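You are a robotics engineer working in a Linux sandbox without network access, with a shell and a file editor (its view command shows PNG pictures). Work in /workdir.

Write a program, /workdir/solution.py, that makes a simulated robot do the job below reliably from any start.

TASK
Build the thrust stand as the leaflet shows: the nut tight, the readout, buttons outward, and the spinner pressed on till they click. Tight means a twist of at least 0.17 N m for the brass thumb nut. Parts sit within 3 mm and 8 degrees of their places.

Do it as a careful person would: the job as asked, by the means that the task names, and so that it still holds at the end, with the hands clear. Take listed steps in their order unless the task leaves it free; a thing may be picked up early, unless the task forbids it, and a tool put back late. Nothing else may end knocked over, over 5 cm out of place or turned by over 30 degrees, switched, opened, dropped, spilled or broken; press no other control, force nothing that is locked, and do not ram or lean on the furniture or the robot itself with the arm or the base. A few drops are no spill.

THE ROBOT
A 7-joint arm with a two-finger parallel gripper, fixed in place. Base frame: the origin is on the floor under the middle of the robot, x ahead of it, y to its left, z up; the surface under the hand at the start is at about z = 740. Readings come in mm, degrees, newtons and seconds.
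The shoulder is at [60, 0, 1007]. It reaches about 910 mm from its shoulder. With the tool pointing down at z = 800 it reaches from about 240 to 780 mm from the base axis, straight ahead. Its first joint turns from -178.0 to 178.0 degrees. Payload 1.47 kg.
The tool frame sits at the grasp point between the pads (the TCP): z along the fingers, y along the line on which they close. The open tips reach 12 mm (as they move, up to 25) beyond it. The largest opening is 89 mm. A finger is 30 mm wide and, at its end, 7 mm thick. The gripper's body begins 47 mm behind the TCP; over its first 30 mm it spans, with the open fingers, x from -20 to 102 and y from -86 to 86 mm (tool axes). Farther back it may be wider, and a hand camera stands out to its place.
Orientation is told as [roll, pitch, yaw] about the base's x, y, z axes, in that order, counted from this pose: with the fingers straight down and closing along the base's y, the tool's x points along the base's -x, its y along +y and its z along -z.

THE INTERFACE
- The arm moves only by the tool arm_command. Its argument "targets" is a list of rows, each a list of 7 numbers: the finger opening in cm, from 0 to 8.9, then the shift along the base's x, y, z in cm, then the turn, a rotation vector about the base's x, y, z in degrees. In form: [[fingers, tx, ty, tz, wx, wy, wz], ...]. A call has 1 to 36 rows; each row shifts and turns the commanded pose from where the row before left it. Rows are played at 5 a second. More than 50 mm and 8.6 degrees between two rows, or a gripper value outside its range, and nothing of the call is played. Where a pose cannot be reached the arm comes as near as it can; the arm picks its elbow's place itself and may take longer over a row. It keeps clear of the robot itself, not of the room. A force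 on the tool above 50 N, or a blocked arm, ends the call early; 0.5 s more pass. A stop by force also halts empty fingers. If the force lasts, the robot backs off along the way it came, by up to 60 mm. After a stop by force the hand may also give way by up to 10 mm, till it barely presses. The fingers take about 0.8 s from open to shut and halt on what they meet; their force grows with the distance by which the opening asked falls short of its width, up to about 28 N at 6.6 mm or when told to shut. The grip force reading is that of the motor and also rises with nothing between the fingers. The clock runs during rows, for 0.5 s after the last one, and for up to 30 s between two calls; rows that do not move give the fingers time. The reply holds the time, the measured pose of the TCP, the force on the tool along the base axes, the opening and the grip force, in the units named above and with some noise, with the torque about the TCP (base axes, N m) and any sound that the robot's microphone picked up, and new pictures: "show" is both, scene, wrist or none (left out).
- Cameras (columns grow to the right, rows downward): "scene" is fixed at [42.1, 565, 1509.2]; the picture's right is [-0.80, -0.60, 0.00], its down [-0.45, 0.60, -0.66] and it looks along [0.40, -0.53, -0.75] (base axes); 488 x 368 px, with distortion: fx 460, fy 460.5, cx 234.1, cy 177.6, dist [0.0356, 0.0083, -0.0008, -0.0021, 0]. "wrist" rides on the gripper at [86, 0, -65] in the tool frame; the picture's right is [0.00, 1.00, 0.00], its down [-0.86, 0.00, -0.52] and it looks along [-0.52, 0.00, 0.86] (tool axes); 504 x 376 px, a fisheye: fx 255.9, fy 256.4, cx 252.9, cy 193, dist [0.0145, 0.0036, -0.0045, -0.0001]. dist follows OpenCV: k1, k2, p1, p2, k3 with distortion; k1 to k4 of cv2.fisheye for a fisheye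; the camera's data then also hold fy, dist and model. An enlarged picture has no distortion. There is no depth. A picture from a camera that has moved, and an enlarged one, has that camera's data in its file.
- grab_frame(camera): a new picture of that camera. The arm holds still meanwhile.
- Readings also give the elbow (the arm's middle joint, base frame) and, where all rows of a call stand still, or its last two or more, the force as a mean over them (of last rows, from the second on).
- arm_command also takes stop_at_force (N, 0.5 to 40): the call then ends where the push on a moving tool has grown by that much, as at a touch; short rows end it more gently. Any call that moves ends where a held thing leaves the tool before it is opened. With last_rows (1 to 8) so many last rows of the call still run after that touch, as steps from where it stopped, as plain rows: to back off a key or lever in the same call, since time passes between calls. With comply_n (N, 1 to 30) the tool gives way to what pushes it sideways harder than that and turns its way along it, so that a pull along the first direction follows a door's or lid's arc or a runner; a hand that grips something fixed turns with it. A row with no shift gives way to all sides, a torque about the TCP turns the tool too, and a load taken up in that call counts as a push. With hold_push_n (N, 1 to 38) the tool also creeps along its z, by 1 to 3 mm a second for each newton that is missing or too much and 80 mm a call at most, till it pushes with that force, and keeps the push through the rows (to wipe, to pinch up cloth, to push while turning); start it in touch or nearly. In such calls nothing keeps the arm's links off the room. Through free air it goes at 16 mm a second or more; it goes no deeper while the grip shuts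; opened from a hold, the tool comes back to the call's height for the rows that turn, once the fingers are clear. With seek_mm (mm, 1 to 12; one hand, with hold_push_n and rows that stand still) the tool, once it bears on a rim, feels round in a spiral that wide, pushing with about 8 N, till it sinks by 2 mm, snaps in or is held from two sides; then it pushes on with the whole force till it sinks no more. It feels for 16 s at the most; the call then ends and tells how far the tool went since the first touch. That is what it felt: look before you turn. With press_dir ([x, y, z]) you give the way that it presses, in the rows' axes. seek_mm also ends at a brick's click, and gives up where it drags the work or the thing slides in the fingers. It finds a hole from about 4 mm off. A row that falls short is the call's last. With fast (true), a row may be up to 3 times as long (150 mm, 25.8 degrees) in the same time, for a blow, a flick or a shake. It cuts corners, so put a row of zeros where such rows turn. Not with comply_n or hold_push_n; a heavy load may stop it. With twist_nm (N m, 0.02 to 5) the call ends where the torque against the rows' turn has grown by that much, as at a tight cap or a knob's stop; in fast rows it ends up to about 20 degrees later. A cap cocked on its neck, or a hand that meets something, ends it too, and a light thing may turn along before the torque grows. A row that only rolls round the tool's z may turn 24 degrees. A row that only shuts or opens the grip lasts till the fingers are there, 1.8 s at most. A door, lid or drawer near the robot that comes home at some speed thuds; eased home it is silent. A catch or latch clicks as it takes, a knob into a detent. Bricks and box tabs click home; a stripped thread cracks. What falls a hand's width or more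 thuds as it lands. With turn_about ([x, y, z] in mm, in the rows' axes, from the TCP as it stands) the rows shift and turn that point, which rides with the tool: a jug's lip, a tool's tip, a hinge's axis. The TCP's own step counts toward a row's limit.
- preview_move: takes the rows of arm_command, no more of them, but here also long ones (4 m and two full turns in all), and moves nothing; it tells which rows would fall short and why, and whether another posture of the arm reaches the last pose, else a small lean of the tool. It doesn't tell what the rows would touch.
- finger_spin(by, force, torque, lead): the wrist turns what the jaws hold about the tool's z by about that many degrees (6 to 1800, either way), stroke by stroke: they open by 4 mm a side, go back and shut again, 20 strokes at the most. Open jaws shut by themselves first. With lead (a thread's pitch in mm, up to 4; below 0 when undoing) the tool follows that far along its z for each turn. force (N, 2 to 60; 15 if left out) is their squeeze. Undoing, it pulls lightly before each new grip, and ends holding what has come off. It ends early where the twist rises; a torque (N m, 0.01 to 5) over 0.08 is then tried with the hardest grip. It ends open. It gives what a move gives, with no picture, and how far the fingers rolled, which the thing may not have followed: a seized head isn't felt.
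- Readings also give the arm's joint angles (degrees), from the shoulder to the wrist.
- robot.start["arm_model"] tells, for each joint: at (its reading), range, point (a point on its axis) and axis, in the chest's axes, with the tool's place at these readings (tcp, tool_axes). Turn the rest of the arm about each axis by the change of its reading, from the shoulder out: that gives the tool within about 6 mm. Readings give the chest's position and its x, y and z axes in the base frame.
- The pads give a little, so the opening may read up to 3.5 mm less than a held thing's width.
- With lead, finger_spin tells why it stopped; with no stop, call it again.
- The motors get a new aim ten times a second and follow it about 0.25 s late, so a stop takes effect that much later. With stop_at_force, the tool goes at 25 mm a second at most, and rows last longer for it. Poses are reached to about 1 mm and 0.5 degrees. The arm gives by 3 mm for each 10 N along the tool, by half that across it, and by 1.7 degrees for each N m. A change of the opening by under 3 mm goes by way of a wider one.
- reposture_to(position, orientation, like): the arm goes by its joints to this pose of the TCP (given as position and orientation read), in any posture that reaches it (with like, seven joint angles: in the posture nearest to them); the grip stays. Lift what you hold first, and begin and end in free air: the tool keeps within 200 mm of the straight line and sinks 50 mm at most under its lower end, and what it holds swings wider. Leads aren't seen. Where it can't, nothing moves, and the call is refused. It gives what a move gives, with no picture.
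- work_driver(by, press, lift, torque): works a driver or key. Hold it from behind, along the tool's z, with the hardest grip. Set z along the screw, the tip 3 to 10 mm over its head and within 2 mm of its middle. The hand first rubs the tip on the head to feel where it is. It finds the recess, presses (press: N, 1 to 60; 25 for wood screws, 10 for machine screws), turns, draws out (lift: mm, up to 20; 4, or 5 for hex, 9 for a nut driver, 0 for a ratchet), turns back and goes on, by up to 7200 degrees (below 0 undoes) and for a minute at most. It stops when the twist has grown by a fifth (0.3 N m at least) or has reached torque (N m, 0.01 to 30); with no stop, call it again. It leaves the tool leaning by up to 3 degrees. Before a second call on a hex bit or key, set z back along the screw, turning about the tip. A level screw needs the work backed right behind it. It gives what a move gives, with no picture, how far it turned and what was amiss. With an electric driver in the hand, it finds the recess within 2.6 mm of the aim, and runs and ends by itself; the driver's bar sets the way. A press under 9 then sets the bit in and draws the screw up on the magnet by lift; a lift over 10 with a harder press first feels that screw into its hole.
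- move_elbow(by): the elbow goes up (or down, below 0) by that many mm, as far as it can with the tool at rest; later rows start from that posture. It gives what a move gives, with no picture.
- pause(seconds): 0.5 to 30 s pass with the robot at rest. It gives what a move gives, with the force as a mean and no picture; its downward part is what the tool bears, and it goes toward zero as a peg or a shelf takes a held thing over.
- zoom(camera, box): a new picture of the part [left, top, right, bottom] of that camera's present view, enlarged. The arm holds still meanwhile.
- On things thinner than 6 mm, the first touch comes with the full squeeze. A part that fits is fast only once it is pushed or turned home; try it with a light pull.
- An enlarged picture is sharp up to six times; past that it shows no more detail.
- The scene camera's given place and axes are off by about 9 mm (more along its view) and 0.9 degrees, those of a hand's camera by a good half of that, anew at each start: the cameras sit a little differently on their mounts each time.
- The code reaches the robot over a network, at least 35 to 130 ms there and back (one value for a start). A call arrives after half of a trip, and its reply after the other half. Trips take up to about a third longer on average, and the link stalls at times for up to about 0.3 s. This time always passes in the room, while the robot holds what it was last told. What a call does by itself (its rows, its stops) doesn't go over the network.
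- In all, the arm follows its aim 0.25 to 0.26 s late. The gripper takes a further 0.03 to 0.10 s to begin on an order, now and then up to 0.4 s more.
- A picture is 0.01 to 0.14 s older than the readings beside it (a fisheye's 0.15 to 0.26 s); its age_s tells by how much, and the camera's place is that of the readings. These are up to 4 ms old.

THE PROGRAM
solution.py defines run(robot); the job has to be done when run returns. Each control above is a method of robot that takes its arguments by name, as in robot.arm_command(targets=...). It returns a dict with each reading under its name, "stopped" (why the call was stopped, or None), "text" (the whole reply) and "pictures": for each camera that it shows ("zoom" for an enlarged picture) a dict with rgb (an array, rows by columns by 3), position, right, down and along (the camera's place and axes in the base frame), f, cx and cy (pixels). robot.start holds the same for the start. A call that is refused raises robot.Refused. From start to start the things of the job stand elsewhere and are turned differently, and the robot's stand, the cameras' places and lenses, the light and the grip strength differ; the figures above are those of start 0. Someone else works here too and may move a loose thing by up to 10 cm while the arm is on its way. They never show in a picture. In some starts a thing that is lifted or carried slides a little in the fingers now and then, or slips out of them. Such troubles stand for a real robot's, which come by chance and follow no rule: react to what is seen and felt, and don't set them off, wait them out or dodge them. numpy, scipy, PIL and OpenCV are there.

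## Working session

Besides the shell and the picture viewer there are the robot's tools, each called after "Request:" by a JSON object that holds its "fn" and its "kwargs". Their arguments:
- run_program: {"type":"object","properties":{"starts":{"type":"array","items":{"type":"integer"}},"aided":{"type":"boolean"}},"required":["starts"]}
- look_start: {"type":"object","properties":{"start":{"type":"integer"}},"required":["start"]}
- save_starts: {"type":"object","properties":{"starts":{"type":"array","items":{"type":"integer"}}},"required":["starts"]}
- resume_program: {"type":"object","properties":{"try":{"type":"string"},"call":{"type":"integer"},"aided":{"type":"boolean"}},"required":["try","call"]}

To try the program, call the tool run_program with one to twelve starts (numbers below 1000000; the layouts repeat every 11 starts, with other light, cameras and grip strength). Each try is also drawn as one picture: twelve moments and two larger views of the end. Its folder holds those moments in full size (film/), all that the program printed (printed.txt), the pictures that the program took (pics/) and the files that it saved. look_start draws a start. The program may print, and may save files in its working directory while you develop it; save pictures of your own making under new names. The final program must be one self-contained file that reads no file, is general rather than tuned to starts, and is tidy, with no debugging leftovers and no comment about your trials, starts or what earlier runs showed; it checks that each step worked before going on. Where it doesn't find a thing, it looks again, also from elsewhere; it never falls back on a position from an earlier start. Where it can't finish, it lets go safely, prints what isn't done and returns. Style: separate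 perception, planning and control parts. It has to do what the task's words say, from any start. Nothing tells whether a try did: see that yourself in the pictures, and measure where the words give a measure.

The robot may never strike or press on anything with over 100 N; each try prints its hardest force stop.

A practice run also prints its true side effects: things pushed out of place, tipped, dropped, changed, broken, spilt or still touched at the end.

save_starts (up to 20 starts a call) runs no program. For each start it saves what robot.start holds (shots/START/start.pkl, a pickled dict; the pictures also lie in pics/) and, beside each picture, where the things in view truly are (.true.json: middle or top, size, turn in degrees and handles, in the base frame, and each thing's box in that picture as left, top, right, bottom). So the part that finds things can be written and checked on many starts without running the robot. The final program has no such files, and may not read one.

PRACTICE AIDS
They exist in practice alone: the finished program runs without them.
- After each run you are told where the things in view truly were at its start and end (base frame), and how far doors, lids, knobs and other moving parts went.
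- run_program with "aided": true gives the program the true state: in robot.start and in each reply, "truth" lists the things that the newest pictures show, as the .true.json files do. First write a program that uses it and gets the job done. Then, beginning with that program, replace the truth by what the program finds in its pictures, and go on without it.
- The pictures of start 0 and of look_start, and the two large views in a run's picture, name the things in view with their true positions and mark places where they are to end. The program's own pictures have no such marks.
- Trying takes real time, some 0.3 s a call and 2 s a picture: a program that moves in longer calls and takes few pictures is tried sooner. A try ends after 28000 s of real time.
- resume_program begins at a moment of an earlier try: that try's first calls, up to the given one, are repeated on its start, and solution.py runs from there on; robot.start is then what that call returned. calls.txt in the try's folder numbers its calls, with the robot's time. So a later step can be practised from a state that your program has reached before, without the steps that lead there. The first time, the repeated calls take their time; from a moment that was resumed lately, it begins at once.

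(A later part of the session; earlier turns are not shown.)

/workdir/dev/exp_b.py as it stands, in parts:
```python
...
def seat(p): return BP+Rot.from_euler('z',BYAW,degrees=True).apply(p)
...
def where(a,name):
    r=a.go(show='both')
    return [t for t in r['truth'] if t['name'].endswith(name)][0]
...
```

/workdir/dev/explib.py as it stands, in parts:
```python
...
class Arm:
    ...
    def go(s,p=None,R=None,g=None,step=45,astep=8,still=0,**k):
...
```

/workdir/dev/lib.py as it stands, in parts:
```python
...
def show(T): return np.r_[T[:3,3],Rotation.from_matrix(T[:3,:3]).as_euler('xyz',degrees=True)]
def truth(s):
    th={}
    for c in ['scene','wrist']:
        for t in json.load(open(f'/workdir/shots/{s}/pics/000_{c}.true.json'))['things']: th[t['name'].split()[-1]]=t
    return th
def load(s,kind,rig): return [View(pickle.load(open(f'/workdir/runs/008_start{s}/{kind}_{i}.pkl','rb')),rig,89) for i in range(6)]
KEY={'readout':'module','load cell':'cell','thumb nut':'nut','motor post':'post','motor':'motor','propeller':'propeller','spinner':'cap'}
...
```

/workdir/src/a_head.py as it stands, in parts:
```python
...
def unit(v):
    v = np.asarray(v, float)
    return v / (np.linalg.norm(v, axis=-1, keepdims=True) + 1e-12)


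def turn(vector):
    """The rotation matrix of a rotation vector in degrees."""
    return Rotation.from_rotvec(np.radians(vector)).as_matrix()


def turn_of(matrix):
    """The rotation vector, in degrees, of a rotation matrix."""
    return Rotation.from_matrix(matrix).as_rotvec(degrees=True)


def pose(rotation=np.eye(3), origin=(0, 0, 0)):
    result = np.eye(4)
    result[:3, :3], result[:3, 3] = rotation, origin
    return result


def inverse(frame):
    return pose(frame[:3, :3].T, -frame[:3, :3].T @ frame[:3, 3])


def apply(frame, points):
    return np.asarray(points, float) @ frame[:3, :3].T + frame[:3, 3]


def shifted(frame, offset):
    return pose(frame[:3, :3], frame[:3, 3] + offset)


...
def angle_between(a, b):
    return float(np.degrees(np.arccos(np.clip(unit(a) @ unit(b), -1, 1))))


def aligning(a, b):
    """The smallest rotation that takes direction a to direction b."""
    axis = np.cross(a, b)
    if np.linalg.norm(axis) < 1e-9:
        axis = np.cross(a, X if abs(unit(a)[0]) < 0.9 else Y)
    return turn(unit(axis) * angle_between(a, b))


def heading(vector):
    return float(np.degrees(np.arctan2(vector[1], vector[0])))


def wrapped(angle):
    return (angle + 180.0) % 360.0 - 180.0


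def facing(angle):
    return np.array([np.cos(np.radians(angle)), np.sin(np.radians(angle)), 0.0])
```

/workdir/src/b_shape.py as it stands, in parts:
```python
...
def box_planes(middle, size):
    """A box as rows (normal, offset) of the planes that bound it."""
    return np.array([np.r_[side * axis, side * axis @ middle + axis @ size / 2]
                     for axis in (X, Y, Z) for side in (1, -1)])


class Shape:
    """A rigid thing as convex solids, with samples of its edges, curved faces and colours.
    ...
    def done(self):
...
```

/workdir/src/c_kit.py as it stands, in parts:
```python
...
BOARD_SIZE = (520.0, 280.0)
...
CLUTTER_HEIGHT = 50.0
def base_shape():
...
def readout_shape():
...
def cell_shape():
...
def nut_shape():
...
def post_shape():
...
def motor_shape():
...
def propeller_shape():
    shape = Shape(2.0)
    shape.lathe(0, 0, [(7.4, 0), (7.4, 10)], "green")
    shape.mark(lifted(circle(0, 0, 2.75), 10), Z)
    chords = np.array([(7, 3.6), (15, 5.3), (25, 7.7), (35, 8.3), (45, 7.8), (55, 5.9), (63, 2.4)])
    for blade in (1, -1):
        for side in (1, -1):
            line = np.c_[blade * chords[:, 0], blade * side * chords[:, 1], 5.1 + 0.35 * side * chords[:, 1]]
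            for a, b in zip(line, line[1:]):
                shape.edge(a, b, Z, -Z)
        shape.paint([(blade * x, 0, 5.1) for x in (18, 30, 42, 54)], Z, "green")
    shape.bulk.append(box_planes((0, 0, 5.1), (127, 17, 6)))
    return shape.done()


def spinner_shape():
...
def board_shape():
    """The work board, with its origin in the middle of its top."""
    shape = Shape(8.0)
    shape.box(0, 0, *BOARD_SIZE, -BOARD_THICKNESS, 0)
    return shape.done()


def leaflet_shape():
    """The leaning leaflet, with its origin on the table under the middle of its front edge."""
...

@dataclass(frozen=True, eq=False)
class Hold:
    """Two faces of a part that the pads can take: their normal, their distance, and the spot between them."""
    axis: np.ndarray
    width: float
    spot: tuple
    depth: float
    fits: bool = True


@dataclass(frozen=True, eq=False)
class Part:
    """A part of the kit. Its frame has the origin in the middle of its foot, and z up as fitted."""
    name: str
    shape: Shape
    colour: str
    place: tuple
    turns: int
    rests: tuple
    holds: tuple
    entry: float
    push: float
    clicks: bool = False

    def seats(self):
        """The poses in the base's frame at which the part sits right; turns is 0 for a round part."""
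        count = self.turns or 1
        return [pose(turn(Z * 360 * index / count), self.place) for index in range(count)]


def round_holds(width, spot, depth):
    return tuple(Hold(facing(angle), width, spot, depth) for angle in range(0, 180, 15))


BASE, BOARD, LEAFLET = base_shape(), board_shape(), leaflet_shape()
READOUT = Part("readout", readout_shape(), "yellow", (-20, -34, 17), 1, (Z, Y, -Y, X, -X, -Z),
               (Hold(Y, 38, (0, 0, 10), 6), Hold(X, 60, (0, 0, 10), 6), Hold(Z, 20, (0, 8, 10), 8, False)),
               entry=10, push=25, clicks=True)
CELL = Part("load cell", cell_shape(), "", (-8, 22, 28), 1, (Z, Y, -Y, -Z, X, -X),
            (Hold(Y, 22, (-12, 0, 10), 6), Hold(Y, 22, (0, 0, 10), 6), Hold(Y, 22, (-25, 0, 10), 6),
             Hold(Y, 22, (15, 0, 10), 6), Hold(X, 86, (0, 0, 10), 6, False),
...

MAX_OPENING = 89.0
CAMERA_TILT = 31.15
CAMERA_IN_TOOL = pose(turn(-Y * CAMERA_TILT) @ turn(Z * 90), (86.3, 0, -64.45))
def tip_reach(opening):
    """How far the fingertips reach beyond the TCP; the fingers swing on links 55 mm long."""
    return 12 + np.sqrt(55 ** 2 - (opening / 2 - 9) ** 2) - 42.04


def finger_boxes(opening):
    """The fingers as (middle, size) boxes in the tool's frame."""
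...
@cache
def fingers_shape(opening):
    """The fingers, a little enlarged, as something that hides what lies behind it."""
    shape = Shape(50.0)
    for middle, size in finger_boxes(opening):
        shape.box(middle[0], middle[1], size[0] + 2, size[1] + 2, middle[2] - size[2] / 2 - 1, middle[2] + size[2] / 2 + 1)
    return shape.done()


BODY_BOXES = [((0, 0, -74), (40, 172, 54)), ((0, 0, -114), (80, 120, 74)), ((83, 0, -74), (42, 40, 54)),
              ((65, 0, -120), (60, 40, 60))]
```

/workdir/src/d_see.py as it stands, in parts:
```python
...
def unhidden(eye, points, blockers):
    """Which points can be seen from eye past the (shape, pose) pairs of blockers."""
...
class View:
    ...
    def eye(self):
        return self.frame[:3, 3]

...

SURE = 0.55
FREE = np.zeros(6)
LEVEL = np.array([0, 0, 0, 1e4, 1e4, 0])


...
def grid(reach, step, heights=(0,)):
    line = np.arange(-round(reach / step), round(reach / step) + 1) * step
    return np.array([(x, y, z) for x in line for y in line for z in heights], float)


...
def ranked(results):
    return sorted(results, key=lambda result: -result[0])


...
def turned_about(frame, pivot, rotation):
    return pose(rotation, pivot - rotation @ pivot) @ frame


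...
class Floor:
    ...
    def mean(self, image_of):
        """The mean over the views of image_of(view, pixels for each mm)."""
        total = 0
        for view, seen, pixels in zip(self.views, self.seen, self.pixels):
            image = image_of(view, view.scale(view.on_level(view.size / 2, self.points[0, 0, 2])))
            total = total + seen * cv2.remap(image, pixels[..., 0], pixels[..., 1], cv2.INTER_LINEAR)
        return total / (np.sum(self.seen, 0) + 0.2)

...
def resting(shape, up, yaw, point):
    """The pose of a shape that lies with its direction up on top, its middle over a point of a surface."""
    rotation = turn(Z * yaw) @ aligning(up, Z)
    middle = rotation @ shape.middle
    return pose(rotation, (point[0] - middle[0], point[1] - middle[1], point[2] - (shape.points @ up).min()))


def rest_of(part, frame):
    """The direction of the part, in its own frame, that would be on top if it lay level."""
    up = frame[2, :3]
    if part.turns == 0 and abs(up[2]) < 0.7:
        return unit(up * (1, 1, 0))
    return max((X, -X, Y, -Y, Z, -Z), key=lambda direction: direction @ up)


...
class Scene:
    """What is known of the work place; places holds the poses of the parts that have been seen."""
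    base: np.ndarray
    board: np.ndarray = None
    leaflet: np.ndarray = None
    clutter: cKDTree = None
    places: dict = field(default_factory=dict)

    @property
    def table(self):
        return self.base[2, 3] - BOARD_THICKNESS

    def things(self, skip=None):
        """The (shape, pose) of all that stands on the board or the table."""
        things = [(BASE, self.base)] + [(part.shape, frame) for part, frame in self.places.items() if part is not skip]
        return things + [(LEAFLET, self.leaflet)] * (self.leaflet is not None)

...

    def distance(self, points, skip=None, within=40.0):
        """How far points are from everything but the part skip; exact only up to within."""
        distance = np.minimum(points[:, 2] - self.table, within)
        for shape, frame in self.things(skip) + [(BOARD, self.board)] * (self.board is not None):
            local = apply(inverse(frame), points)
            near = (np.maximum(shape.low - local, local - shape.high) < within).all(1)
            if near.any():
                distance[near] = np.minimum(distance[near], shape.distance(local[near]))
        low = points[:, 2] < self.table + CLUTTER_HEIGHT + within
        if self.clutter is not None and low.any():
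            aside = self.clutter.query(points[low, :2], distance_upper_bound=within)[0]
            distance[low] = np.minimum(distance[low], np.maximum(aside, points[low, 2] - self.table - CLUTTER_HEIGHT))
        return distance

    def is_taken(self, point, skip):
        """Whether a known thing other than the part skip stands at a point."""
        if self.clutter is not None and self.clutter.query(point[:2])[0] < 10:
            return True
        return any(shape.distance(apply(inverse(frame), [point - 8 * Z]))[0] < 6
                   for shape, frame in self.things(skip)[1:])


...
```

View /tmp/m.png

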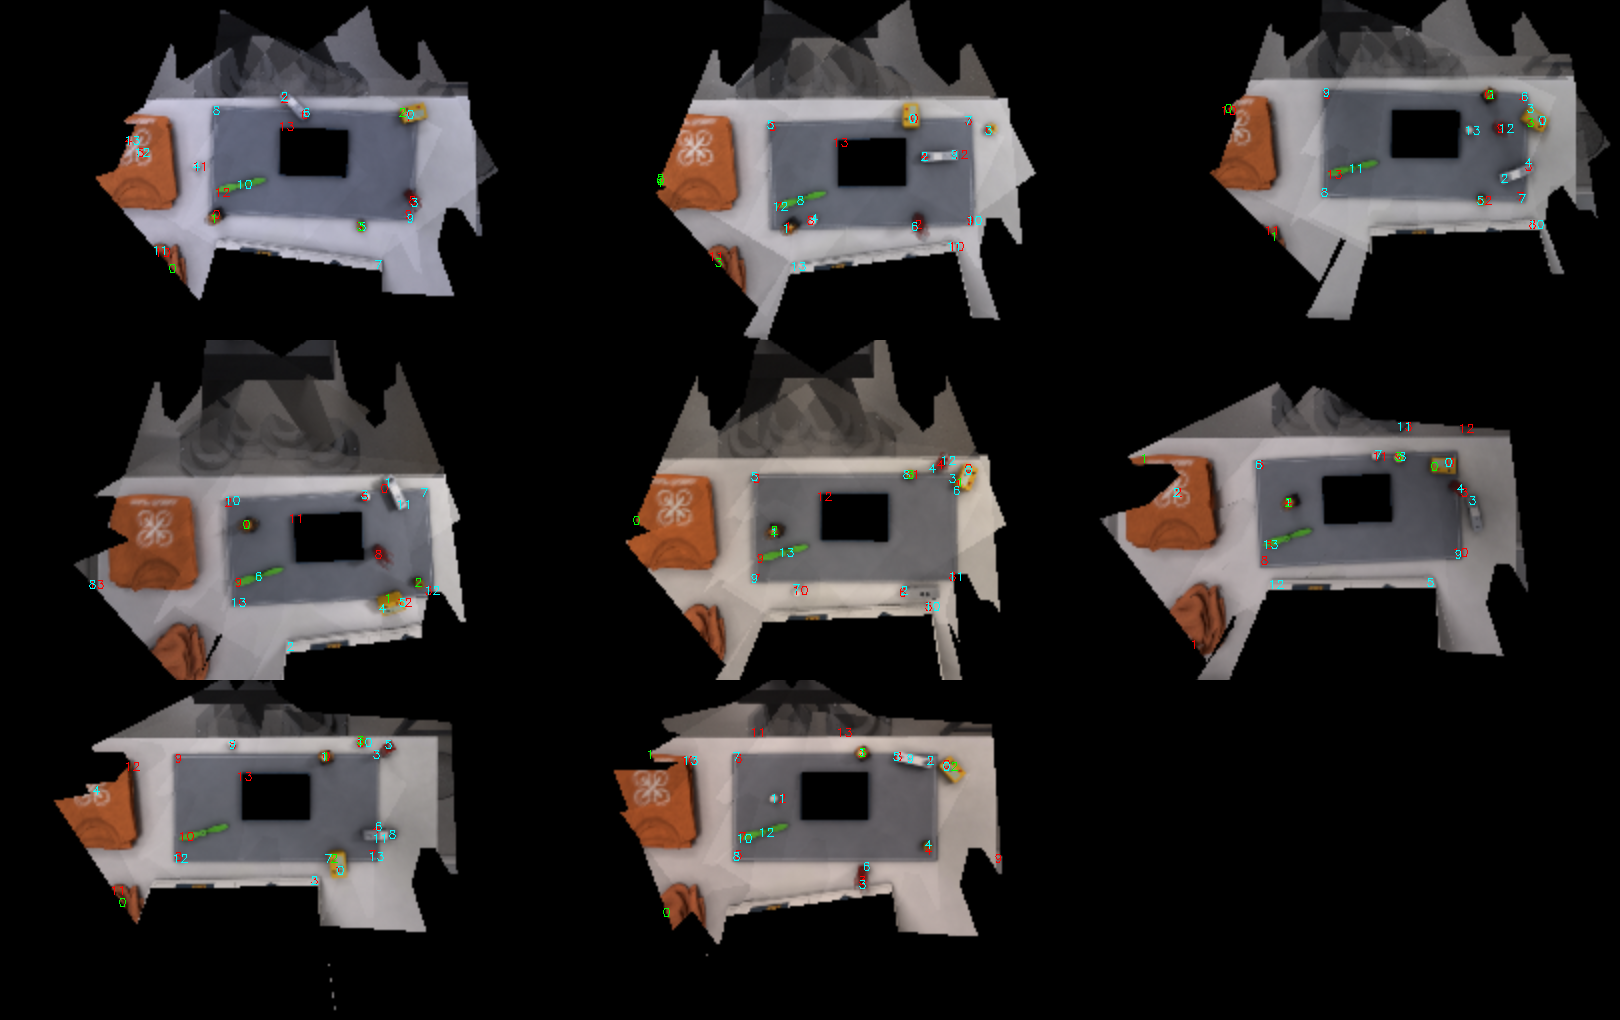

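```bash
cd /workdir; python3 - <<'E'
s=open('src/c_kit.py').read()
a=s.index('@dataclass(frozen=True, eq=False)\nclass Hold'); b=s.index('MAX_OPENING =')
s=s[:a]+'''@dataclass(frozen=True, eq=False)
class Hold:
    """Two faces of a part that the pads can take.

    It has their normal, their distance, a spot between them, and how far past that the fingertips reach.
    """
    axis: np.ndarray
    width: float
    spot: tuple
    depth: float
    cost: float = 0.0


@dataclass(frozen=True, eq=False)
class Part:
    """A part of the kit. Its frame has the origin in the middle of its foot, and z up as fitted.

    Its seat is at place in the frame of parent, or of the base; it goes on from entry above that, with the
    force push. turns is how many ways round it fits, 0 for any. rests are the directions that can be on top
    when it lies loose, and stands those on which it may be put down.
    """
    name: str
    shape: Shape
    colour: str
    parent: object
    place: tuple
    entry: float
    push: float
    turns: int
    rests: tuple
    stands: tuple
    holds: tuple
    clicks: bool = False
    thread: float = 0.0


def round_holds(width, spot, depth):
    return tuple(Hold(facing(angle), width, spot, depth) for angle in range(0, 180, 30))


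BASE, BOARD, LEAFLET = base_shape(), board_shape(), leaflet_shape()
READOUT = Part("readout", readout_shape(), "yellow", None, (-20, -34, 17), entry=10, push=25, turns=1,
               rests=(Z, Y, -Y, X, -X, -Z), stands=(Z, Y, -Y), clicks=True,
               holds=(Hold(Y, 38, (0, 0, 11), 6), Hold(X, 60, (0, 0, 11), 6, 10), Hold(Z, 20, (0, 12, 10), 5, 20)))
CELL = Part("load cell", cell_shape(), "", None, (-8, 22, 28), entry=33, push=10, turns=1,
            rests=(Z, Y, -Y, -Z, X, -X), stands=(Z, Y, -Y, X, -X),
            holds=(Hold(Y, 22, (-16, 0, 11), 6), Hold(Y, 22, (-27, 0, 11), 6, 5), Hold(Y, 22, (0, 0, 11), 6, 10),
                   Hold(Y, 22, (20, 0, 11), 6, 25), Hold(X, 86, (0, 0, 10), 6, 30), Hold(Z, 20, (-24, 0, 10), 6, 20)))
NUT = Part("thumb nut", nut_shape(), "yellow", None, (-40, 22, 48), entry=13, push=4, turns=0,
           rests=(Z, -Z, X), stands=(Z, X), thread=6.0,
           holds=round_holds(24, (0, 0, 9), 5) + (Hold(Z, 15, (0, 0, 7.5), 6, 20),))
POST = Part("motor post", post_shape(), "red", CELL, (32, 0, 20), entry=11, push=10, turns=4,
            rests=(Z, X), stands=(Z,),
            holds=tuple(Hold(axis, 22, (0, 0, z), 10, cost) for axis in (X, Y) for z, cost in ((45, 0), (28, 8))))
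MOTOR = Part("motor", motor_shape(), "orange", POST, (0, 0, 60), entry=10, push=10, turns=4,
             rests=(Z, X), stands=(Z,),
             holds=tuple(Hold(axis, width, (0, 0, z), depth, cost) for axis in (X, Y)
                         for width, z, depth, cost in ((30, 8, 4.5, 0), (28, 27, 7, 12))))
PROPELLER = Part("propeller", propeller_shape(), "green", MOTOR, (0, 0, 37), entry=19, push=6, turns=2,
                 rests=(Z,), stands=(Z,), holds=(Hold(Y, 14.8, (0, 0, 6), 4),))
SPINNER = Part("spinner", spinner_shape(), "", MOTOR, (0, 0, 47), entry=9, push=25, turns=0,
               rests=(Z, X), stands=(Z,), clicks=True, holds=round_holds(20, (0, 0, 7), 4.5))
STEPS = (READOUT, CELL, NUT, POST, MOTOR, PROPELLER, SPINNER)
NUT_PITCH = 1.0
NUT_TORQUE = 0.26

'''+s[b:]
s=s.replace("    shape.bulk.append(box_planes((0, 0, 5.1), (127, 17, 6)))\n","    shape.bulk += [box_planes((x, 0, 5.1), size) for x, size in ((-41, (45, 17, 6)), (0, (40, 12, 5)), (41, (45, 17, 6)))]\n")
a=s.index('@cache\ndef fingers_shape')
s=s[:a]+'''@cache
def fingers_shape(opening):
    """The fingers, a little enlarged, as something that hides what lies behind it."""
    shape = Shape(50.0)
    for (x, y, z), (length, width, height) in finger_boxes(opening):
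        shape.box(x, y, length + 2, width + 2, z - height / 2 - 1, z + height / 2 + 1)
    return shape.done()


BODY_BOXES = [((0, 0, -74), (40, 172, 54)), ((0, 0, -114), (80, 120, 74)), ((83, 0, -74), (42, 40, 54)),
              ((65, 0, -120), (60, 40, 60))]
LINK_RADIUS = 62.0


def box_surface(middle, size, spacing):
    lines = [np.linspace(-0.5, 0.5, 1 + int(np.ceil(length / spacing))) for length in size]
    points = np.array(list(product(*lines)))
    return middle + size * points[np.abs(points).max(1) == 0.5]


@cache
def hand_points(opening):
    """Points on the hand in the tool's frame, and the room that each of them needs."""
    fingers = finger_boxes(opening)
    groups = [(fingers[:4], 5, 0.0), (fingers[4:], 10, 2.0), (BODY_BOXES, 18, 4.0)]
    sets = [(box_surface(middle, np.array(size), spacing), room) for boxes, spacing, room in groups
            for middle, size in boxes]
    return np.concatenate([points for points, _ in sets]), np.concatenate([[room] * len(p) for p, room in sets])


'''
open('src/c_kit.py','w').write(s)

s=open('src/d_see.py').read()
a=s.index('    def distance(self, points, skip=None, within=40.0):'); b=s.index('    def is_taken(')
s=s[:a]+'''    def clearance(self, points, radii=0.0, skip=None):
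        """The least room, up to FAR, between balls and all but the part skip.

        The table and the board count as a little farther off, since a light touch of them does no harm.
        """
        radii = np.broadcast_to(radii, len(points))
        least = min(FAR, (points[:, 2] - radii).min() - self.table + GROUND_ALLOWANCE)
        for shape, frame in self.things(skip) + [(BOARD, self.board)] * (self.board is not None):
            local = apply(inverse(frame), points)
            near = np.maximum(shape.low - local, local - shape.high).max(1) < FAR + radii
            if near.any():
                room = (shape.distance(local[near]) - radii[near]).min()
                least = min(least, room + GROUND_ALLOWANCE * (shape is BOARD))
        above = points[:, 2] - radii - self.table - CLUTTER_HEIGHT
        low = above < FAR
        if self.clutter is not None and low.any():
            aside = self.clutter.query(points[low, :2], distance_upper_bound=FAR + LINK_RADIUS)[0] - radii[low]
            least = min(least, np.maximum(aside, above[low]).min())
        return float(least)

    def seats(self, part):
        """The poses at which a part sits right, on its parent as that was last seen."""
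        carrier = self.base if part.parent is None else self.places[part.parent]
        rotation = carrier[:3, :3] if part.turns == 4 else self.base[:3, :3]
        count = part.turns or 12
        return [pose(rotation @ turn(Z * 360 * index / count), apply(carrier, part.place)) for index in range(count)]

'''+s[b:]
s=s.replace("SURE = 0.55\n","SURE = 0.55\nFAR = 30.0\nGROUND_ALLOWANCE = 3.5\n")
s=s.replace('''    clutter: cKDTree = None
''','''    clutter: cKDTree = None
    headroom: float = UNKNOWN_HEADROOM
''')
s=s.replace("FAR = 30.0\n","FAR = 30.0\nUNKNOWN_HEADROOM = 290.0\nLOOSE_HEADROOM = 88.0\n")
s=s.replace('''"""What is known of the work place; places holds the poses of the parts that have been seen."""''','''"""What is known of the work place.

    places holds the poses of the parts that have been seen; headroom is the height over the table that
    the hand keeps on its way, for the sake of what has not been seen or has been moved since.
    """''')
open('src/d_see.py','w').write(s)
E
cat > src/e_plan.py <<'E'
# ======================================================================================================
# Planning
# ======================================================================================================

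STANDOFF = 55.0
LIFT = 45.0
SIGHT = turn(-Y * (CAMERA_TILT - 6)) @ Z


class Chain:
    """The arm's joints and links, from the model that the robot gives."""

    def __init__(self, start):
        model = start["arm_model"]
        chest = pose(np.transpose(start["chest axes"]), start["chest position"])
        self.at, self.limits = np.array(model["at"]), np.array(model["range"])
        self.points, self.axes = apply(chest, model["point"]), unit(model["axis"]) @ chest[:3, :3].T
        self.tool = chest @ pose(np.transpose(model["tool_axes"]), model["tcp"])
        self.shoulder = self.points[0]

    def forward(self, angles):
        """The tool's pose, and a point and the direction of each joint's axis."""
        frame, points, axes = np.eye(4), [], []
        for point, axis, rotation in zip(self.points, self.axes, turn(self.axes * (angles - self.at)[:, None])):
            points.append(frame[:3, :3] @ point + frame[:3, 3])
            axes.append(frame[:3, :3] @ axis)
            frame = turned_about(np.eye(4), points[-1], frame[:3, :3] @ rotation @ frame[:3, :3].T) @ frame
        return frame @ self.tool, np.array(points), np.array(axes)

    def azimuth(self, point):
        return heading(point - self.shoulder)

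    def yaw_of(self, tool, last_joint=0.0):
        """The tool's turn about the vertical, counted on past a full turn as the last joint allows."""
        yaw = turn_of(aligning(tool[:3, 2], -Z) @ tool[:3, :3] @ TOOL_DOWN)[2]
        middle = self.azimuth(tool[:3, 3]) - 180 - last_joint
        return middle + wrapped(yaw - middle)

    def solve(self, tool, angles=None):
        """Joint angles that reach a pose with the elbow high and some room left at every joint, or None."""
        if angles is None:
            azimuth = self.azimuth(tool[:3, 3])
            angles = np.array([azimuth, 15, 0, 100, 0, 50, azimuth - self.yaw_of(tool) - 180])
        for _ in range(30):
            frame, points, axes = self.forward(angles)
            error = np.r_[tool[:3, 3] - frame[:3, 3], 4 * turn_of(tool[:3, :3] @ frame[:3, :3].T)]
            if np.linalg.norm(error) < 1.5:
                inside = (angles > self.limits[:, 0] + 8) & (angles < self.limits[:, 1] - 8)
                return angles if inside.all() and angles[3] > 27 and abs(angles[2]) < 30 else None
            rates = np.r_[np.radians(np.cross(axes, frame[:3, 3] - points)).T, 4 * axes.T]
            reluctance = np.diag([0.02, 0.02, 1.0, 0.02, 0.05, 0.02, 0.02])
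            step = np.linalg.solve(rates.T @ rates + reluctance, rates.T @ error - 0.03 * np.eye(7)[2] * angles[2])
            angles = angles + step / max(1, np.abs(step).max() / 25)
        return None

    def links(self, angles):
        """The middles of balls that cover the forearm and the wrist."""
        frame, points, _ = self.forward(angles)
        corners = [points[3], points[5], apply(frame, -245 * Z), apply(frame, -170 * Z)]
        return np.concatenate([np.linspace(a, b, count) for a, b, count in zip(corners, corners[1:], (7, 2, 2))])

    def way(self, start, goal, fractions, last_joint=0.0):
        """Poses along the straight way from start to goal, turning the way round that the last joint can go."""
        ends = [np.r_[frame[:3, 3], turn_of(aligning(-Z, frame[:3, 2])), self.yaw_of(frame, joint)]
                for frame, joint in ((start, last_joint), (goal, 0.0))]
        if abs(wrapped(ends[1][6] - ends[0][6])) < 3 and abs(last_joint) > 120:
            ends[1][6] = ends[0][6] + wrapped(ends[1][6] - ends[0][6])
        states = ends[0] + np.outer(fractions, ends[1] - ends[0])
        return [pose(turn(state[3:6]) @ turn(Z * state[6]) @ TOOL_DOWN, state[:3]) for state in states]

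    def effort(self, start, goal, last_joint=0.0):
        """How far, in mm, and by how many degrees the tool has to go from start to goal."""
        poses = self.way(start, goal, np.linspace(0, 1, 5), last_joint)
        degrees = sum(np.linalg.norm(turn_of(b[:3, :3] @ a[:3, :3].T)) for a, b in zip(poses, poses[1:]))
        return float(np.linalg.norm(goal[:3, 3] - start[:3, 3])), float(degrees)


@dataclass
class Load:
    """A part in the fingers, with its pose in the tool's frame."""
    part: Part
    frame: np.ndarray
    width: float


@dataclass
class Move:
    """A way to take a part: the tool's pose in the part's frame, and where the part is to go."""
    grip: np.ndarray
    width: float
    opening: float
    goal: np.ndarray
    fits: bool


class Grips:
    """All the ways to hold a part: the tool's poses in its frame, with their widths and costs."""

    def __init__(self, part):
        tools, widths, costs = [], [], []
        for hold, side in product(part.holds, (1, -1)):
            y = side * hold.axis
            for z in turn(np.outer(np.arange(0, 360, 7.5), y)) @ (X if abs(y[2]) > 0.5 else -Z):
                x = np.cross(y, z)
                for aside, deeper in product((0, 6, -6, 10, -10), (0, 4, -1.5)):
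                    origin = hold.spot - z * (tip_reach(hold.width) - hold.depth - deeper) - x * aside
                    tools.append(pose(np.c_[x, y, z], origin))
                    widths.append(hold.width)
                    costs.append(hold.cost + 0.2 * aside ** 2 + (6 if deeper else 0))
        self.part, self.tools, self.widths, self.costs = part, np.array(tools), np.array(widths), np.array(costs)

    def tilts(self, up):
        """The tool's angles from the vertical when the part's direction up is on top."""
        return np.degrees(np.arccos(np.clip(-self.tools[:, :3, 2] @ up, -1, 1)))

    def over_ground(self, up):
        """How far the hand's lowest corners stay over a flat surface under the part."""
        heights = np.zeros(len(self.tools))
        for width in np.unique(self.widths):
            these = self.widths == width
            corners = np.concatenate([box_surface(middle, np.array(size), 1e3)
                                      for middle, size in finger_boxes(width) + BODY_BOXES])
            heights[these] = (up @ self.tools[these, :3, :3] @ corners.T).min(1) + self.tools[these, :3, 3] @ up
        return heights - (self.part.shape.points @ up).min()

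    def usable(self, up):
        return (self.tilts(up) < 68) & (self.over_ground(up) > -1)

    def turns_needed(self, up):
        """How many times the part has to be put down before it stands upright, 3 for more than twice."""
        if up[2] > 0.9:
            return 0
        usable = self.usable(up)
        after = [stand for stand in self.part.stands if (usable & self.usable(stand)).any()]
        if any(stand[2] > 0.9 for stand in after):
            return 1
        return 2 if any((self.usable(stand) & self.usable(Z)).any() for stand in after) else 3


grips_of = cache(Grips)


class Planner:
    """Chooses poses and ways that the arm can reach without touching what the scene holds."""

    def __init__(self, chain, scene):
        self.chain, self.scene = chain, scene

    def _hand(self, tool, opening, load=None):
        points, radii = hand_points(round(opening))
        if load:
            held = apply(load.frame, load.part.shape.points[::3])
            points, radii = np.r_[points, held], np.r_[radii, np.zeros(len(held))]
        return apply(tool, points), radii

    def clearance(self, tools, opening, skip=None, load=None, least=-np.inf):
        """The least room around the hand and the arm along poses; it stops counting once that is under least."""
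        room = min(self.scene.clearance(*self._hand(tools[0], opening, load), skip), FAR)
        angles = None
        for index, tool in enumerate(tools):
            if index:
                room = min(room, self.scene.clearance(*self._hand(tool, opening, load), skip))
            if room < least:
                break
            angles = self.chain.solve(tool, angles)
            if angles is None:
                return -np.inf
            room = min(room, self.scene.clearance(self.chain.links(angles), LINK_RADIUS, skip))
        return room

    def _raised(self, tool, opening, load, extra):
        """The pose over tool that keeps the headroom, drawn toward the arm as far as its reach needs."""
        lowest = self._hand(tool, opening, load)[0][:, 2].min()
        tool = shifted(tool, Z * max(0.0, self.scene.table + self.scene.headroom + extra - lowest))
        inward = -facing(self.chain.azimuth(tool[:3, 3]))
        for pull in range(0, 200, 25):
            if self.chain.solve(shifted(tool, pull * inward)) is not None:
                return shifted(tool, pull * inward)
        return tool

    def route(self, start, goal, opening, load=None, last_joint=0.0):
        """The corners of a clear way from start to goal, the lowest one found, or None."""
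        skip = load.part if load else None
        ends = min(self.scene.clearance(*self._hand(tool, opening, load), skip) for tool in (start, goal))
        for extra, inward in product((0, 40, 80, 130, 190), (False, True)):
            corners = [self._raised(tool, opening, load, extra) for tool in (start, goal)]
            if inward:
                middle = self.chain.way(*corners, [0.5], last_joint)[0]
                middle[:2, 3] = (self.chain.shoulder + 430 * facing(self.chain.azimuth(middle[:3, 3])))[:2]
                corners.insert(1, self._raised(middle, opening, load, extra))
            corners.append(goal)
            legs = zip([start] + corners, corners, [last_joint, last_joint] + [0.0] * 2)
            needs = [min(8.0, ends - 1)] + [14.0] * (len(corners) - 2) + [min(8.0, ends - 1)]
            if all(self._leg_is_clear(*leg, opening, load, need) for leg, need in zip(legs, needs)):
                return corners
        return None

    def _leg_is_clear(self, start, goal, last_joint, opening, load, need):
        length, degrees = self.chain.effort(start, goal, last_joint)
        if length + degrees < 1:
            return True
        count = 2 + int(length / 25 + degrees / 12)
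        tools = self.chain.way(start, goal, np.arange(1, count + 1) / count, last_joint)
        skip = load.part if load else None
        if abs(last_joint) > 140:
            awkward = [tool for tool in tools[:-1] if self.chain.solve(tool) is None]
            if any(self.scene.clearance(*self._hand(tool, opening, load), skip) < need for tool in awkward):
                return False
            tools = tools[len(awkward):]
        return self.clearance(tools, opening, skip, load, need) >= need

    def viewpoints(self, point, distance, cost_of, skip=None):
        """Tool poses that give a free view of a point, the cheapest by cost_of(tool, roll, pitch) first."""
        options = []
        for roll, pitch, farther in product(range(20, 341, 20), (25, 12, 0, -12, -25), (0, 50, 110)):
            rotation = turn(Z * (self.chain.azimuth(point) - roll)) @ turn(Y * pitch) @ TOOL_DOWN
            tool = pose(rotation, point - rotation @ ((distance + farther) * SIGHT + CAMERA_IN_TOOL[:3, 3]))
            options.append((-cost_of(tool, roll, pitch) - 2 * farther, tool))
        around = point + grid(10, 10)
        for _, tool in ranked(options):
            lowest = self._hand(tool, MAX_OPENING)[0][:, 2].min()
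            if (lowest > self.scene.table + self.scene.headroom - 10
                    and unhidden((tool @ CAMERA_IN_TOOL)[:3, 3], around, self.scene.things(skip)).mean() > 0.7
                    and self.clearance([tool], MAX_OPENING, least=16) >= 16):
                yield tool

    def opening_for(self, part, frame, grip, width, need):
        """The opening with which the hand gets to a grip, and lifts the part, with need to spare, or None."""
        tool, closed = frame @ grip, round(width + 1)
        if part.shape.distance(apply(grip, hand_points(closed)[0])).min() < 0:
            return None
        if self.clearance([tool, shifted(tool, Z * LIFT / 2), shifted(tool, Z * LIFT)], closed, part, least=need) < need:
            return None
        approach = [tool @ pose(origin=-Z * back) for back in (0, 15, 32, STANDOFF)]
        for opening in np.minimum(width + np.array([18, 13, 9, 6]), MAX_OPENING):
            if opening - width >= min(2 * need, MAX_OPENING - width):
                if self.clearance(approach, opening, part, least=need) >= need:
                    return float(opening)
        return None

    def can_leave(self, part, goal, grip, width, need):
        """Whether the hand can bring a part down to goal, open, and draw back."""
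        tool = goal @ grip
        opening = min(width + 10, MAX_OPENING)
        back = [tool @ pose(origin=-Z * distance) for distance in (0, 25, STANDOFF)]
        return all(self.clearance(tools, wide, part, least=need) >= need
                   for tools, wide in ((back, opening), ([tool, shifted(tool, Z * (LIFT + part.entry))], width)))

    def seat_for(self, part, grip, width, near, need=2.5):
        """The seat that the hand can serve with a grip with the least turn from the pose near, or None."""
        def cost(seat):
            yaw = self.chain.yaw_of(seat @ grip)
            return abs(yaw - self.chain.yaw_of(near)) + 1.5 * abs(self.chain.azimuth(seat[:3, 3]) - yaw - 180)

        seats = sorted(self.scene.seats(part), key=cost)
        return next((seat for seat in seats if self.can_leave(part, seat, grip, width, need)), None)

    def free_spots(self, part, near):
        """Places on the board, in easy reach, with the most room around them."""
        spots = []
        for spot in apply(self.scene.board, grid(240, 20)):
            border = np.min(np.divide(BOARD_SIZE, 2) - np.abs(apply(inverse(self.scene.board), spot)[:2]))
            reach = np.linalg.norm((spot - self.chain.shoulder)[:2])
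            if border > part.shape.radius and 300 < reach < 660:
                room = min(shape.distance(apply(inverse(frame), [spot + 10 * Z]))[0]
                           for shape, frame in self.scene.things(part))
                if room > part.shape.radius + 12:
                    spots.append((min(room, 100) - 0.1 * abs(reach - 540) - 0.05 * np.linalg.norm(spot - near), spot))
        chosen = []
        for _, spot in ranked(spots):
            if len(chosen) < 3 and all(np.linalg.norm(spot - other) > 80 for other in chosen):
                chosen.append(spot)
        return chosen

    def stand_for(self, part, up, grip, width, spots, need=2.5):
        """A pose on one of spots, with the direction up on top, at which a grip can leave a part, or None."""
        for swing, spot in product((0, 30, -30, 60, -60, 90, -90, 135, -135, 180), spots):
            tool = resting(part.shape, up, 0, spot) @ grip
            leaning = angle_between(tool[:3, 2], -Z) > 5
            yaw = self.chain.azimuth(spot) + swing - heading(tool[:3, 2] if leaning else tool[:3, 0])
            goal = resting(part.shape, up, yaw, spot)
            if self.can_leave(part, goal, grip, width, need):
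                return goal
        return None

    def next_move(self, part, failed):
        """The next move that brings a part nearer to its seat, or None; failed lists tool poses to avoid.

        A part that cannot be taken from straight above is first put down where, and as, it can be.
        """
        frame, grips = self.scene.places[part], grips_of(part)
        up, spots = frame[2, :3], self.free_spots(part, frame[:3, 3])
        costs = grips.costs + 0.01 * grips.tilts(up) ** 2
        for index, grip in enumerate(grips.tools if failed else ()):
            costs[index] += 60 * sum(np.abs(frame @ grip - tool)[:3].max(0) @ (3, 3, 3, 0.1) < 1.5 for tool in failed)
        usable, slant = grips.usable(up), grips.tilts(Z)
        turns = grips.turns_needed(rest_of(part, frame))
        stands = sorted(part.stands + (rest_of(part, frame),) * (turns > 0), key=grips.turns_needed)
        plans = [(None, usable & (slant < 1))]
        plans += [(stand, usable & grips.usable(stand)) for stand in stands if grips.turns_needed(stand) <= turns]
        plans.insert(2, (None, usable & (slant >= 1) & (slant < 95) & (not part.thread)))
        for (stand, allowed), need in product(plans, (5.0, 2.5)):
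            total = costs + 0.01 * grips.tilts(Z if stand is None else stand) ** 2
            for index in [index for index in np.argsort(total) if allowed[index]][:400]:
                grip, width = grips.tools[index], grips.widths[index]
                opening = self.opening_for(part, frame, grip, width, need)
                if opening:
                    goal = (self.seat_for(part, grip, width, frame @ grip) if stand is None
                            else self.stand_for(part, stand, grip, width, spots))
                    if goal is not None:
                        return Move(grip, width, opening, goal, stand is None)
        return None


E
cat > dev/t_plan.py <<'E'
exec(open('/workdir/dev/lib.py').read())
exec(open('/workdir/src/e_plan.py').read())
cal=pickle.load(open('/workdir/dev/cals.pkl','rb'))
def true_scene(s):
    th=truth(s); corr,base,board,leaf=cal[s]; scene=Scene(base,board,leaf,headroom=LOOSE_HEADROOM)
    for part in STEPS:
        t=th[KEY[part.name]]; up=Z
        if t['tilt']>60: up=X if part is POST else Y
        T=resting(part.shape,up,t['yaw'],(*t['centre'][:2],t['foot_top_z'][0]+(4 if 5<t['tilt']<60 else 0)))
        if up is not Z:
            T=min((resting(part.shape,up,y,(*t['centre'][:2],t['foot_top_z'][0])) for y in range(0,360,5)),key=lambda T:-T[:3,2]@(np.array([-1,-.3,0]) if part is POST else X))
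        scene.places[part]=T
    return scene
def describe(pl,part,m):
    T=pl.scene.places[part]; a,b=T@m.grip,m.goal@m.grip
    return f"{part.name:11s} {'FIT ' if m.fits else 'down'} w{m.width:.0f}/{m.opening:.0f} r{np.linalg.norm(a[:2,3]-[60,0]):.0f} tilt {angle_between(a[:3,2],-Z):.0f}->{angle_between(b[:3,2],-Z):.0f} up {m.goal[2,:3].round(0)} q {pl.chain.solve(a).round(0)} -> {pl.chain.solve(b).round(0)}"
if __name__=='__main__':
  for s in [int(a) for a in sys.argv[1:]] or range(11):
    st=pickle.load(open(f'/workdir/shots/{s}/start.pkl','rb')); chain=Chain(st); scene=true_scene(s); pl=Planner(chain,scene)
    print('start',s)
    for part in STEPS:
        for k in range(4):
            t0=time.time(); m=pl.next_move(part,[])
            if m is None: print('  NONE',part.name,round(time.time()-t0,1)); scene.places[part]=scene.seats(part)[0]; break
            t1=time.time(); T=scene.places[part]
            r=pl.route(shifted(T@m.grip,Z*LIFT),shifted(m.goal@m.grip,Z*(part.entry+20)),m.width,Load(part,inverse(m.grip),m.width))
            if not m.fits or k or t1-t0>3 or r is None or m.opening<m.width+13: print('  ',describe(pl,part,m),round(t1-t0,1),None if r is None else len(r),round(time.time()-t1,1))
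            scene.places[part]=m.goal
            if m.fits: break
E
export OMP_NUM_THREADS=1 OPENBLAS_NUM_THREADS=1; timeout 500 python3 dev/t_plan.py 0 1 2 3 4 5 > /tmp/a.txt 2>&1 & timeout 500 python3 dev/t_plan.py 6 7 8 9 10 > /tmp/b.txt 2>&1; wait; cat /tmp/a.txt /tmp/b.txt
```

```text
start 0
start 1
   thumb nut   down w24/42 r724 tilt 7->7 up [-0.  0.  1.] q [25. 61. -0. 58. -4. 54. 27.] -> [ 45.  26.  -0. 119.  -0.  27.   0.] 5.4 3 0.2
   thumb nut   FIT  w24/42 r544 tilt 0->0 up [-0. -0.  1.] q [ 45.  29.  -0. 111.  -0.  40.  -0.] -> [ 24.  23.  -0. 111.  -0.  46.  -4.] 0.5 3 0.1
start 2
start 3
start 4
start 5
start 6
   readout     FIT  w60/78 r834 tilt 38->37 up [-0. -0.  1.] q [ 27.  72.  -1.  51. -10.  20.  16.] -> [ 27.  28.  -7. 116. -93.   8. 109.] 19.8 3 0.4
  NONE thumb nut 37.5
start 7
   load cell   down w86/89 r805 tilt 30->30 up [0. 1. 0.] q [ 29.  71.  -1.  50. -23.  35.  45.] -> [ 37.  37.  -0. 114.  -0.  -1.   0.] 8.5 3 0.2
   load cell   down w20/38 r642 tilt 53->38 up [1. 0. 0.] q [ 52.  60.  -1.  67. -51.  78. 127.] -> [ -0.  14.   1. 140. 109.  20.  43.] 26.5 3 0.9
   load cell   down w22/40 r487 tilt 38->53 up [-0.  0.  1.] q [-10.  37.   0.  98.  27.  74.  32.] -> [  3.  35.   0. 152.  -0. -60.  -0.] 1.2 3 1.1
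   load cell   FIT  w22/40 r497 tilt 0->0 up [0. 0. 1.] q [  3.  22.  -0. 123.  -0.  36.   0.] -> [ 21.  34.  -0.  98.  -0.  48. -69.] 1.0 3 0.1
   spinner     down w20/33 r727 tilt 8->8 up [-0.  0.  1.] q [   4.   63.   -0.   54.   -5.   57. -140.] -> [ -2.  26.   0. 118.   8.  30. 143.] 4.2 3 0.3
   spinner     FIT  w20/38 r540 tilt 0->0 up [0. 0. 1.] q [ -2.  29.  -0. 112.  -0.  39.   0.] -> [16. 22. -0. 94. -0. 64. 16.] 0.3 4 0.3
start 8
start 9
start 10
   spinner     FIT  w20/29 r253 tilt 0->0 up [-0. -0.  1.] q [ -6. -14.   0. 173.  -0.  22. -15.] -> [  9.  -8.   0. 133.  -0.  56.   9.] 1.6 3 0.5
```

```bash
cd /workdir; python3 - <<'E'
s=open('src/e_plan.py').read()
s=s.replace('''        self.shoulder = self.points[0]
''','''        self.shoulder = self.points[0]
        stretched = np.where(np.arange(7) == 3, STRAIGHTEST_ELBOW, self.at)
        self.span = np.linalg.norm(self.forward(stretched)[1][5] - self.shoulder)
        wrist = apply(inverse(self.tool), self.points[5])
        self.wrist_back, self.wrist_aside = -wrist[2], np.linalg.norm(wrist[:2])
''')
s=s.replace('''    def solve(self, tool, angles=None):
        """Joint angles that reach a pose with the elbow high and some room left at every joint, or None."""
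''','''    def spans(self, tools):
        """Whether the arm is long enough for a pose, or for each of many."""
        axis = tools[..., :3, 2]
        offset = tools[..., :3, 3] - self.wrist_back * axis - self.shoulder
        aside = np.linalg.norm(np.cross(offset, axis), axis=-1) - self.wrist_aside
        return np.hypot((offset * axis).sum(-1), aside) < self.span

    def solve(self, tool, angles=None):
        """Joint angles that reach a pose with the elbow high and some room left at every joint, or None."""
        if not self.spans(tool):
            return None
''')
s=s.replace("angles[3] > 27 and","angles[3] > STRAIGHTEST_ELBOW and").replace("LIFT = 45.0\n","LIFT = 45.0\nSTRAIGHTEST_ELBOW = 45.0\n")
s=s.replace("usable, slant = grips.usable(up), grips.tilts(Z)","usable, slant = grips.usable(up) & self.chain.spans(frame @ grips.tools), grips.tilts(Z)")
open('src/e_plan.py','w').write(s)
E
cat > /tmp/t.py <<'E'
exec(open('/workdir/dev/t_plan.py').read().split("if __name__")[0])
s=6; st=pickle.load(open(f'/workdir/shots/{s}/start.pkl','rb')); chain=Chain(st); scene=true_scene(s); pl=Planner(chain,scene)
print(chain.span,chain.wrist_back,chain.wrist_aside,[ (q,round(np.linalg.norm(chain.forward(np.array([0,0,0,q,0,0,0.]))[1][5]-chain.shoulder))) for q in (0,10,20,23,30,40,45,50,60)])
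for part in (READOUT,NUT):
    print(pl.free_spots(part,scene.places[part][:3,3]))
for part in STEPS: print(part.name,show(scene.places[part]))
E
python3 /tmp/t.py
```

```text
636.8710502749283 246.79007999999988 75.93450745238819 [(0, 636), (10, 645), (20, 649), (23, 649), (30, 648), (40, 642), (45, 637), (50, 631), (60, 615)]
[array([657.66,  80.24, 748.37]), array([681.63,   1.34, 748.37])]
[array([682.63, -18.64, 748.37]), array([557.78,  75.23, 748.38]), array([657.66,  80.24, 748.37])]
readout [809. 372. 744.  -0.   0. -70.]
load cell [ 530.  383.  748.    0.    0. -156.]
thumb nut [757. 441. 748.   0.   0.  71.]
motor post [676. 342. 748.   0.   0.  55.]
motor [ 610.   20.  748.    0.    0. -117.]
propeller [740.  42. 752.  -0.   0. -72.]
spinner [541. 311. 748.   0.   0. -90.]
```

```bash
cd /workdir; cat >> /tmp/t.py <<'E'
for part in (READOUT,NUT):
    frame=scene.places[part]; g=grips_of(part); up=frame[2,:3]
    ok=g.usable(up)&chain.spans(frame@g.tools); print(part.name,ok.sum(),np.unique(g.tilts(up)[ok].round()))
    total=g.costs+0.02*g.tilts(up)**2; n=0
    for i in [i for i in np.argsort(total) if ok[i]][:14]:
        tool=frame@g.tools[i]; q=chain.solve(tool)
        o=pl.opening_for(part,frame,g.tools[i],g.widths[i],2.5)
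        print(round(total[i]),g.widths[i],tool[:3,2],tool[:3,0],q if q is None else q.round(0),round(scene.clearance(*pl._hand(tool,g.widths[i]+10),part),1),o,None if not o else pl.stand_for(part,Z,g.tools[i],g.widths[i],pl.free_spots(part,frame[:3,3])) is not None)
    scene.places[part]=scene.seats(part)[0]
E
python3 /tmp/t.py | tail -30
```

```text
readout 30 [38. 45. 53. 60. 68.]
45 60 [ 0.57  0.21 -0.79] [0.75 0.27 0.61] [ 27.  72.  -1.  52. -11.  19.  16.] 1.8 None None
45 60 [ 0.57  0.21 -0.79] [-0.75 -0.27 -0.61] [  27.   72.   -1.   52.  -11.   19. -164.] -12.7 None None
51 60 [ 0.57  0.21 -0.79] [0.75 0.27 0.61] [ 27.  71.  -1.  53. -11.  19.  16.] 2.9 None None
51 60 [ 0.57  0.21 -0.79] [-0.75 -0.27 -0.61] [  27.   71.   -1.   53.  -11.   19. -164.] -12.7 None None
58 60 [ 0.66  0.24 -0.71] [0.66 0.24 0.71] [ 28.  70.  -4.  61. -18.   5.  26.] 1.2 None None
58 60 [ 0.57  0.21 -0.79] [0.75 0.27 0.61] [ 27.  73.  -1.  50. -10.  20.  15.] 4.2 None None
58 60 [ 0.57  0.21 -0.79] [-0.75 -0.27 -0.61] [  27.   73.   -1.   50.  -10.   20. -165.] -12.5 None None
64 60 [ 0.66  0.24 -0.71] [0.66 0.24 0.71] [ 28.  69.  -4.  61. -19.   5.  26.] 2.2 None None
64 60 [ 0.57  0.21 -0.79] [0.75 0.27 0.61] [ 27.  72.  -1.  51. -10.  20.  16.] 5.4 78.0 True
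64 60 [ 0.57  0.21 -0.79] [0.75 0.27 0.61] [ 27.  74.  -1.  48. -10.  21.  15.] 1.0 None None
64 60 [ 0.57  0.21 -0.79] [-0.75 -0.27 -0.61] [  27.   74.   -1.   48.  -10.   21. -165.] -11.2 None None
64 60 [ 0.57  0.21 -0.79] [-0.75 -0.27 -0.61] [  27.   72.   -1.   51.  -10.   20. -164.] -12.9 None None
71 60 [ 0.66  0.24 -0.71] [0.66 0.24 0.71] [ 28.  70.  -4.  60. -18.   6.  25.] 4.0 None None
72 60 [ 0.75  0.27 -0.61] [0.57 0.21 0.79] [ 33.  71. -14.  65. -15.  -7.  31.] -1.1 None None
thumb nut 71 [30. 37. 45. 52. 60. 67.]
25 24 [ 0.38  0.33 -0.87] [-0.65 -0.57 -0.5 ] [ 31.  71.   0.  47.   8.  32. 164.] -13.1 None None
25 24 [ 0.38  0.33 -0.87] [0.65 0.57 0.5 ] [ 31.  71.   0.  47.   8.  32. -16.] 3.7 42.0 True
31 24 [ 0.38  0.33 -0.87] [-0.65 -0.57 -0.5 ] [ 31.  71.   0.  48.   8.  32. 164.] -12.9 None None
31 24 [ 0.38  0.33 -0.87] [0.65 0.57 0.5 ] [ 31.  71.   0.  48.   8.  32. -16.] 5.0 42.0 True
35 24 [ 0.46  0.4  -0.79] [0.6  0.52 0.61] [ 31.  67.   1.  61.  16.  16. -24.] 3.1 42.0 True
35 24 [ 0.46  0.4  -0.79] [-0.6  -0.52 -0.61] [ 31.  67.   1.  61.  16.  16. 156.] -12.9 None None
35 24 [ 0.6   0.12 -0.79] [-0.78 -0.15 -0.61] [  35.   68.   -2.   55.  -31.   25. -131.] 1.5 None None
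35 24 [ 0.6   0.12 -0.79] [0.78 0.15 0.61] [ 35.  68.  -2.  55. -31.  25.  49.] 3.1 42.0 True
41 24 [ 0.46  0.4  -0.79] [0.6  0.52 0.61] [ 31.  66.   1.  61.  16.  16. -24.] 4.3 42.0 True
41 24 [ 0.46  0.4  -0.79] [-0.6  -0.52 -0.61] [ 31.  66.   1.  61.  16.  16. 156.] -11.7 None None
41 24 [ 0.6   0.12 -0.79] [-0.78 -0.15 -0.61] [  35.   68.   -2.   56.  -31.   25. -131.] 2.7 42.0 True
41 24 [ 0.6   0.12 -0.79] [0.78 0.15 0.61] [ 35.  68.  -2.  56. -31.  25.  49.] 4.3 42.0 True
48 24 [ 0.23  0.67 -0.71] [0.23 0.67 0.71] [ 26.  72.   2.  48.  51.  37. -81.] 1.4 None None
48 24 [ 0.53  0.46 -0.71] [0.53 0.46 0.71] [ 30.  66.   7.  67.  28.   4. -38.] 2.2 None None
```

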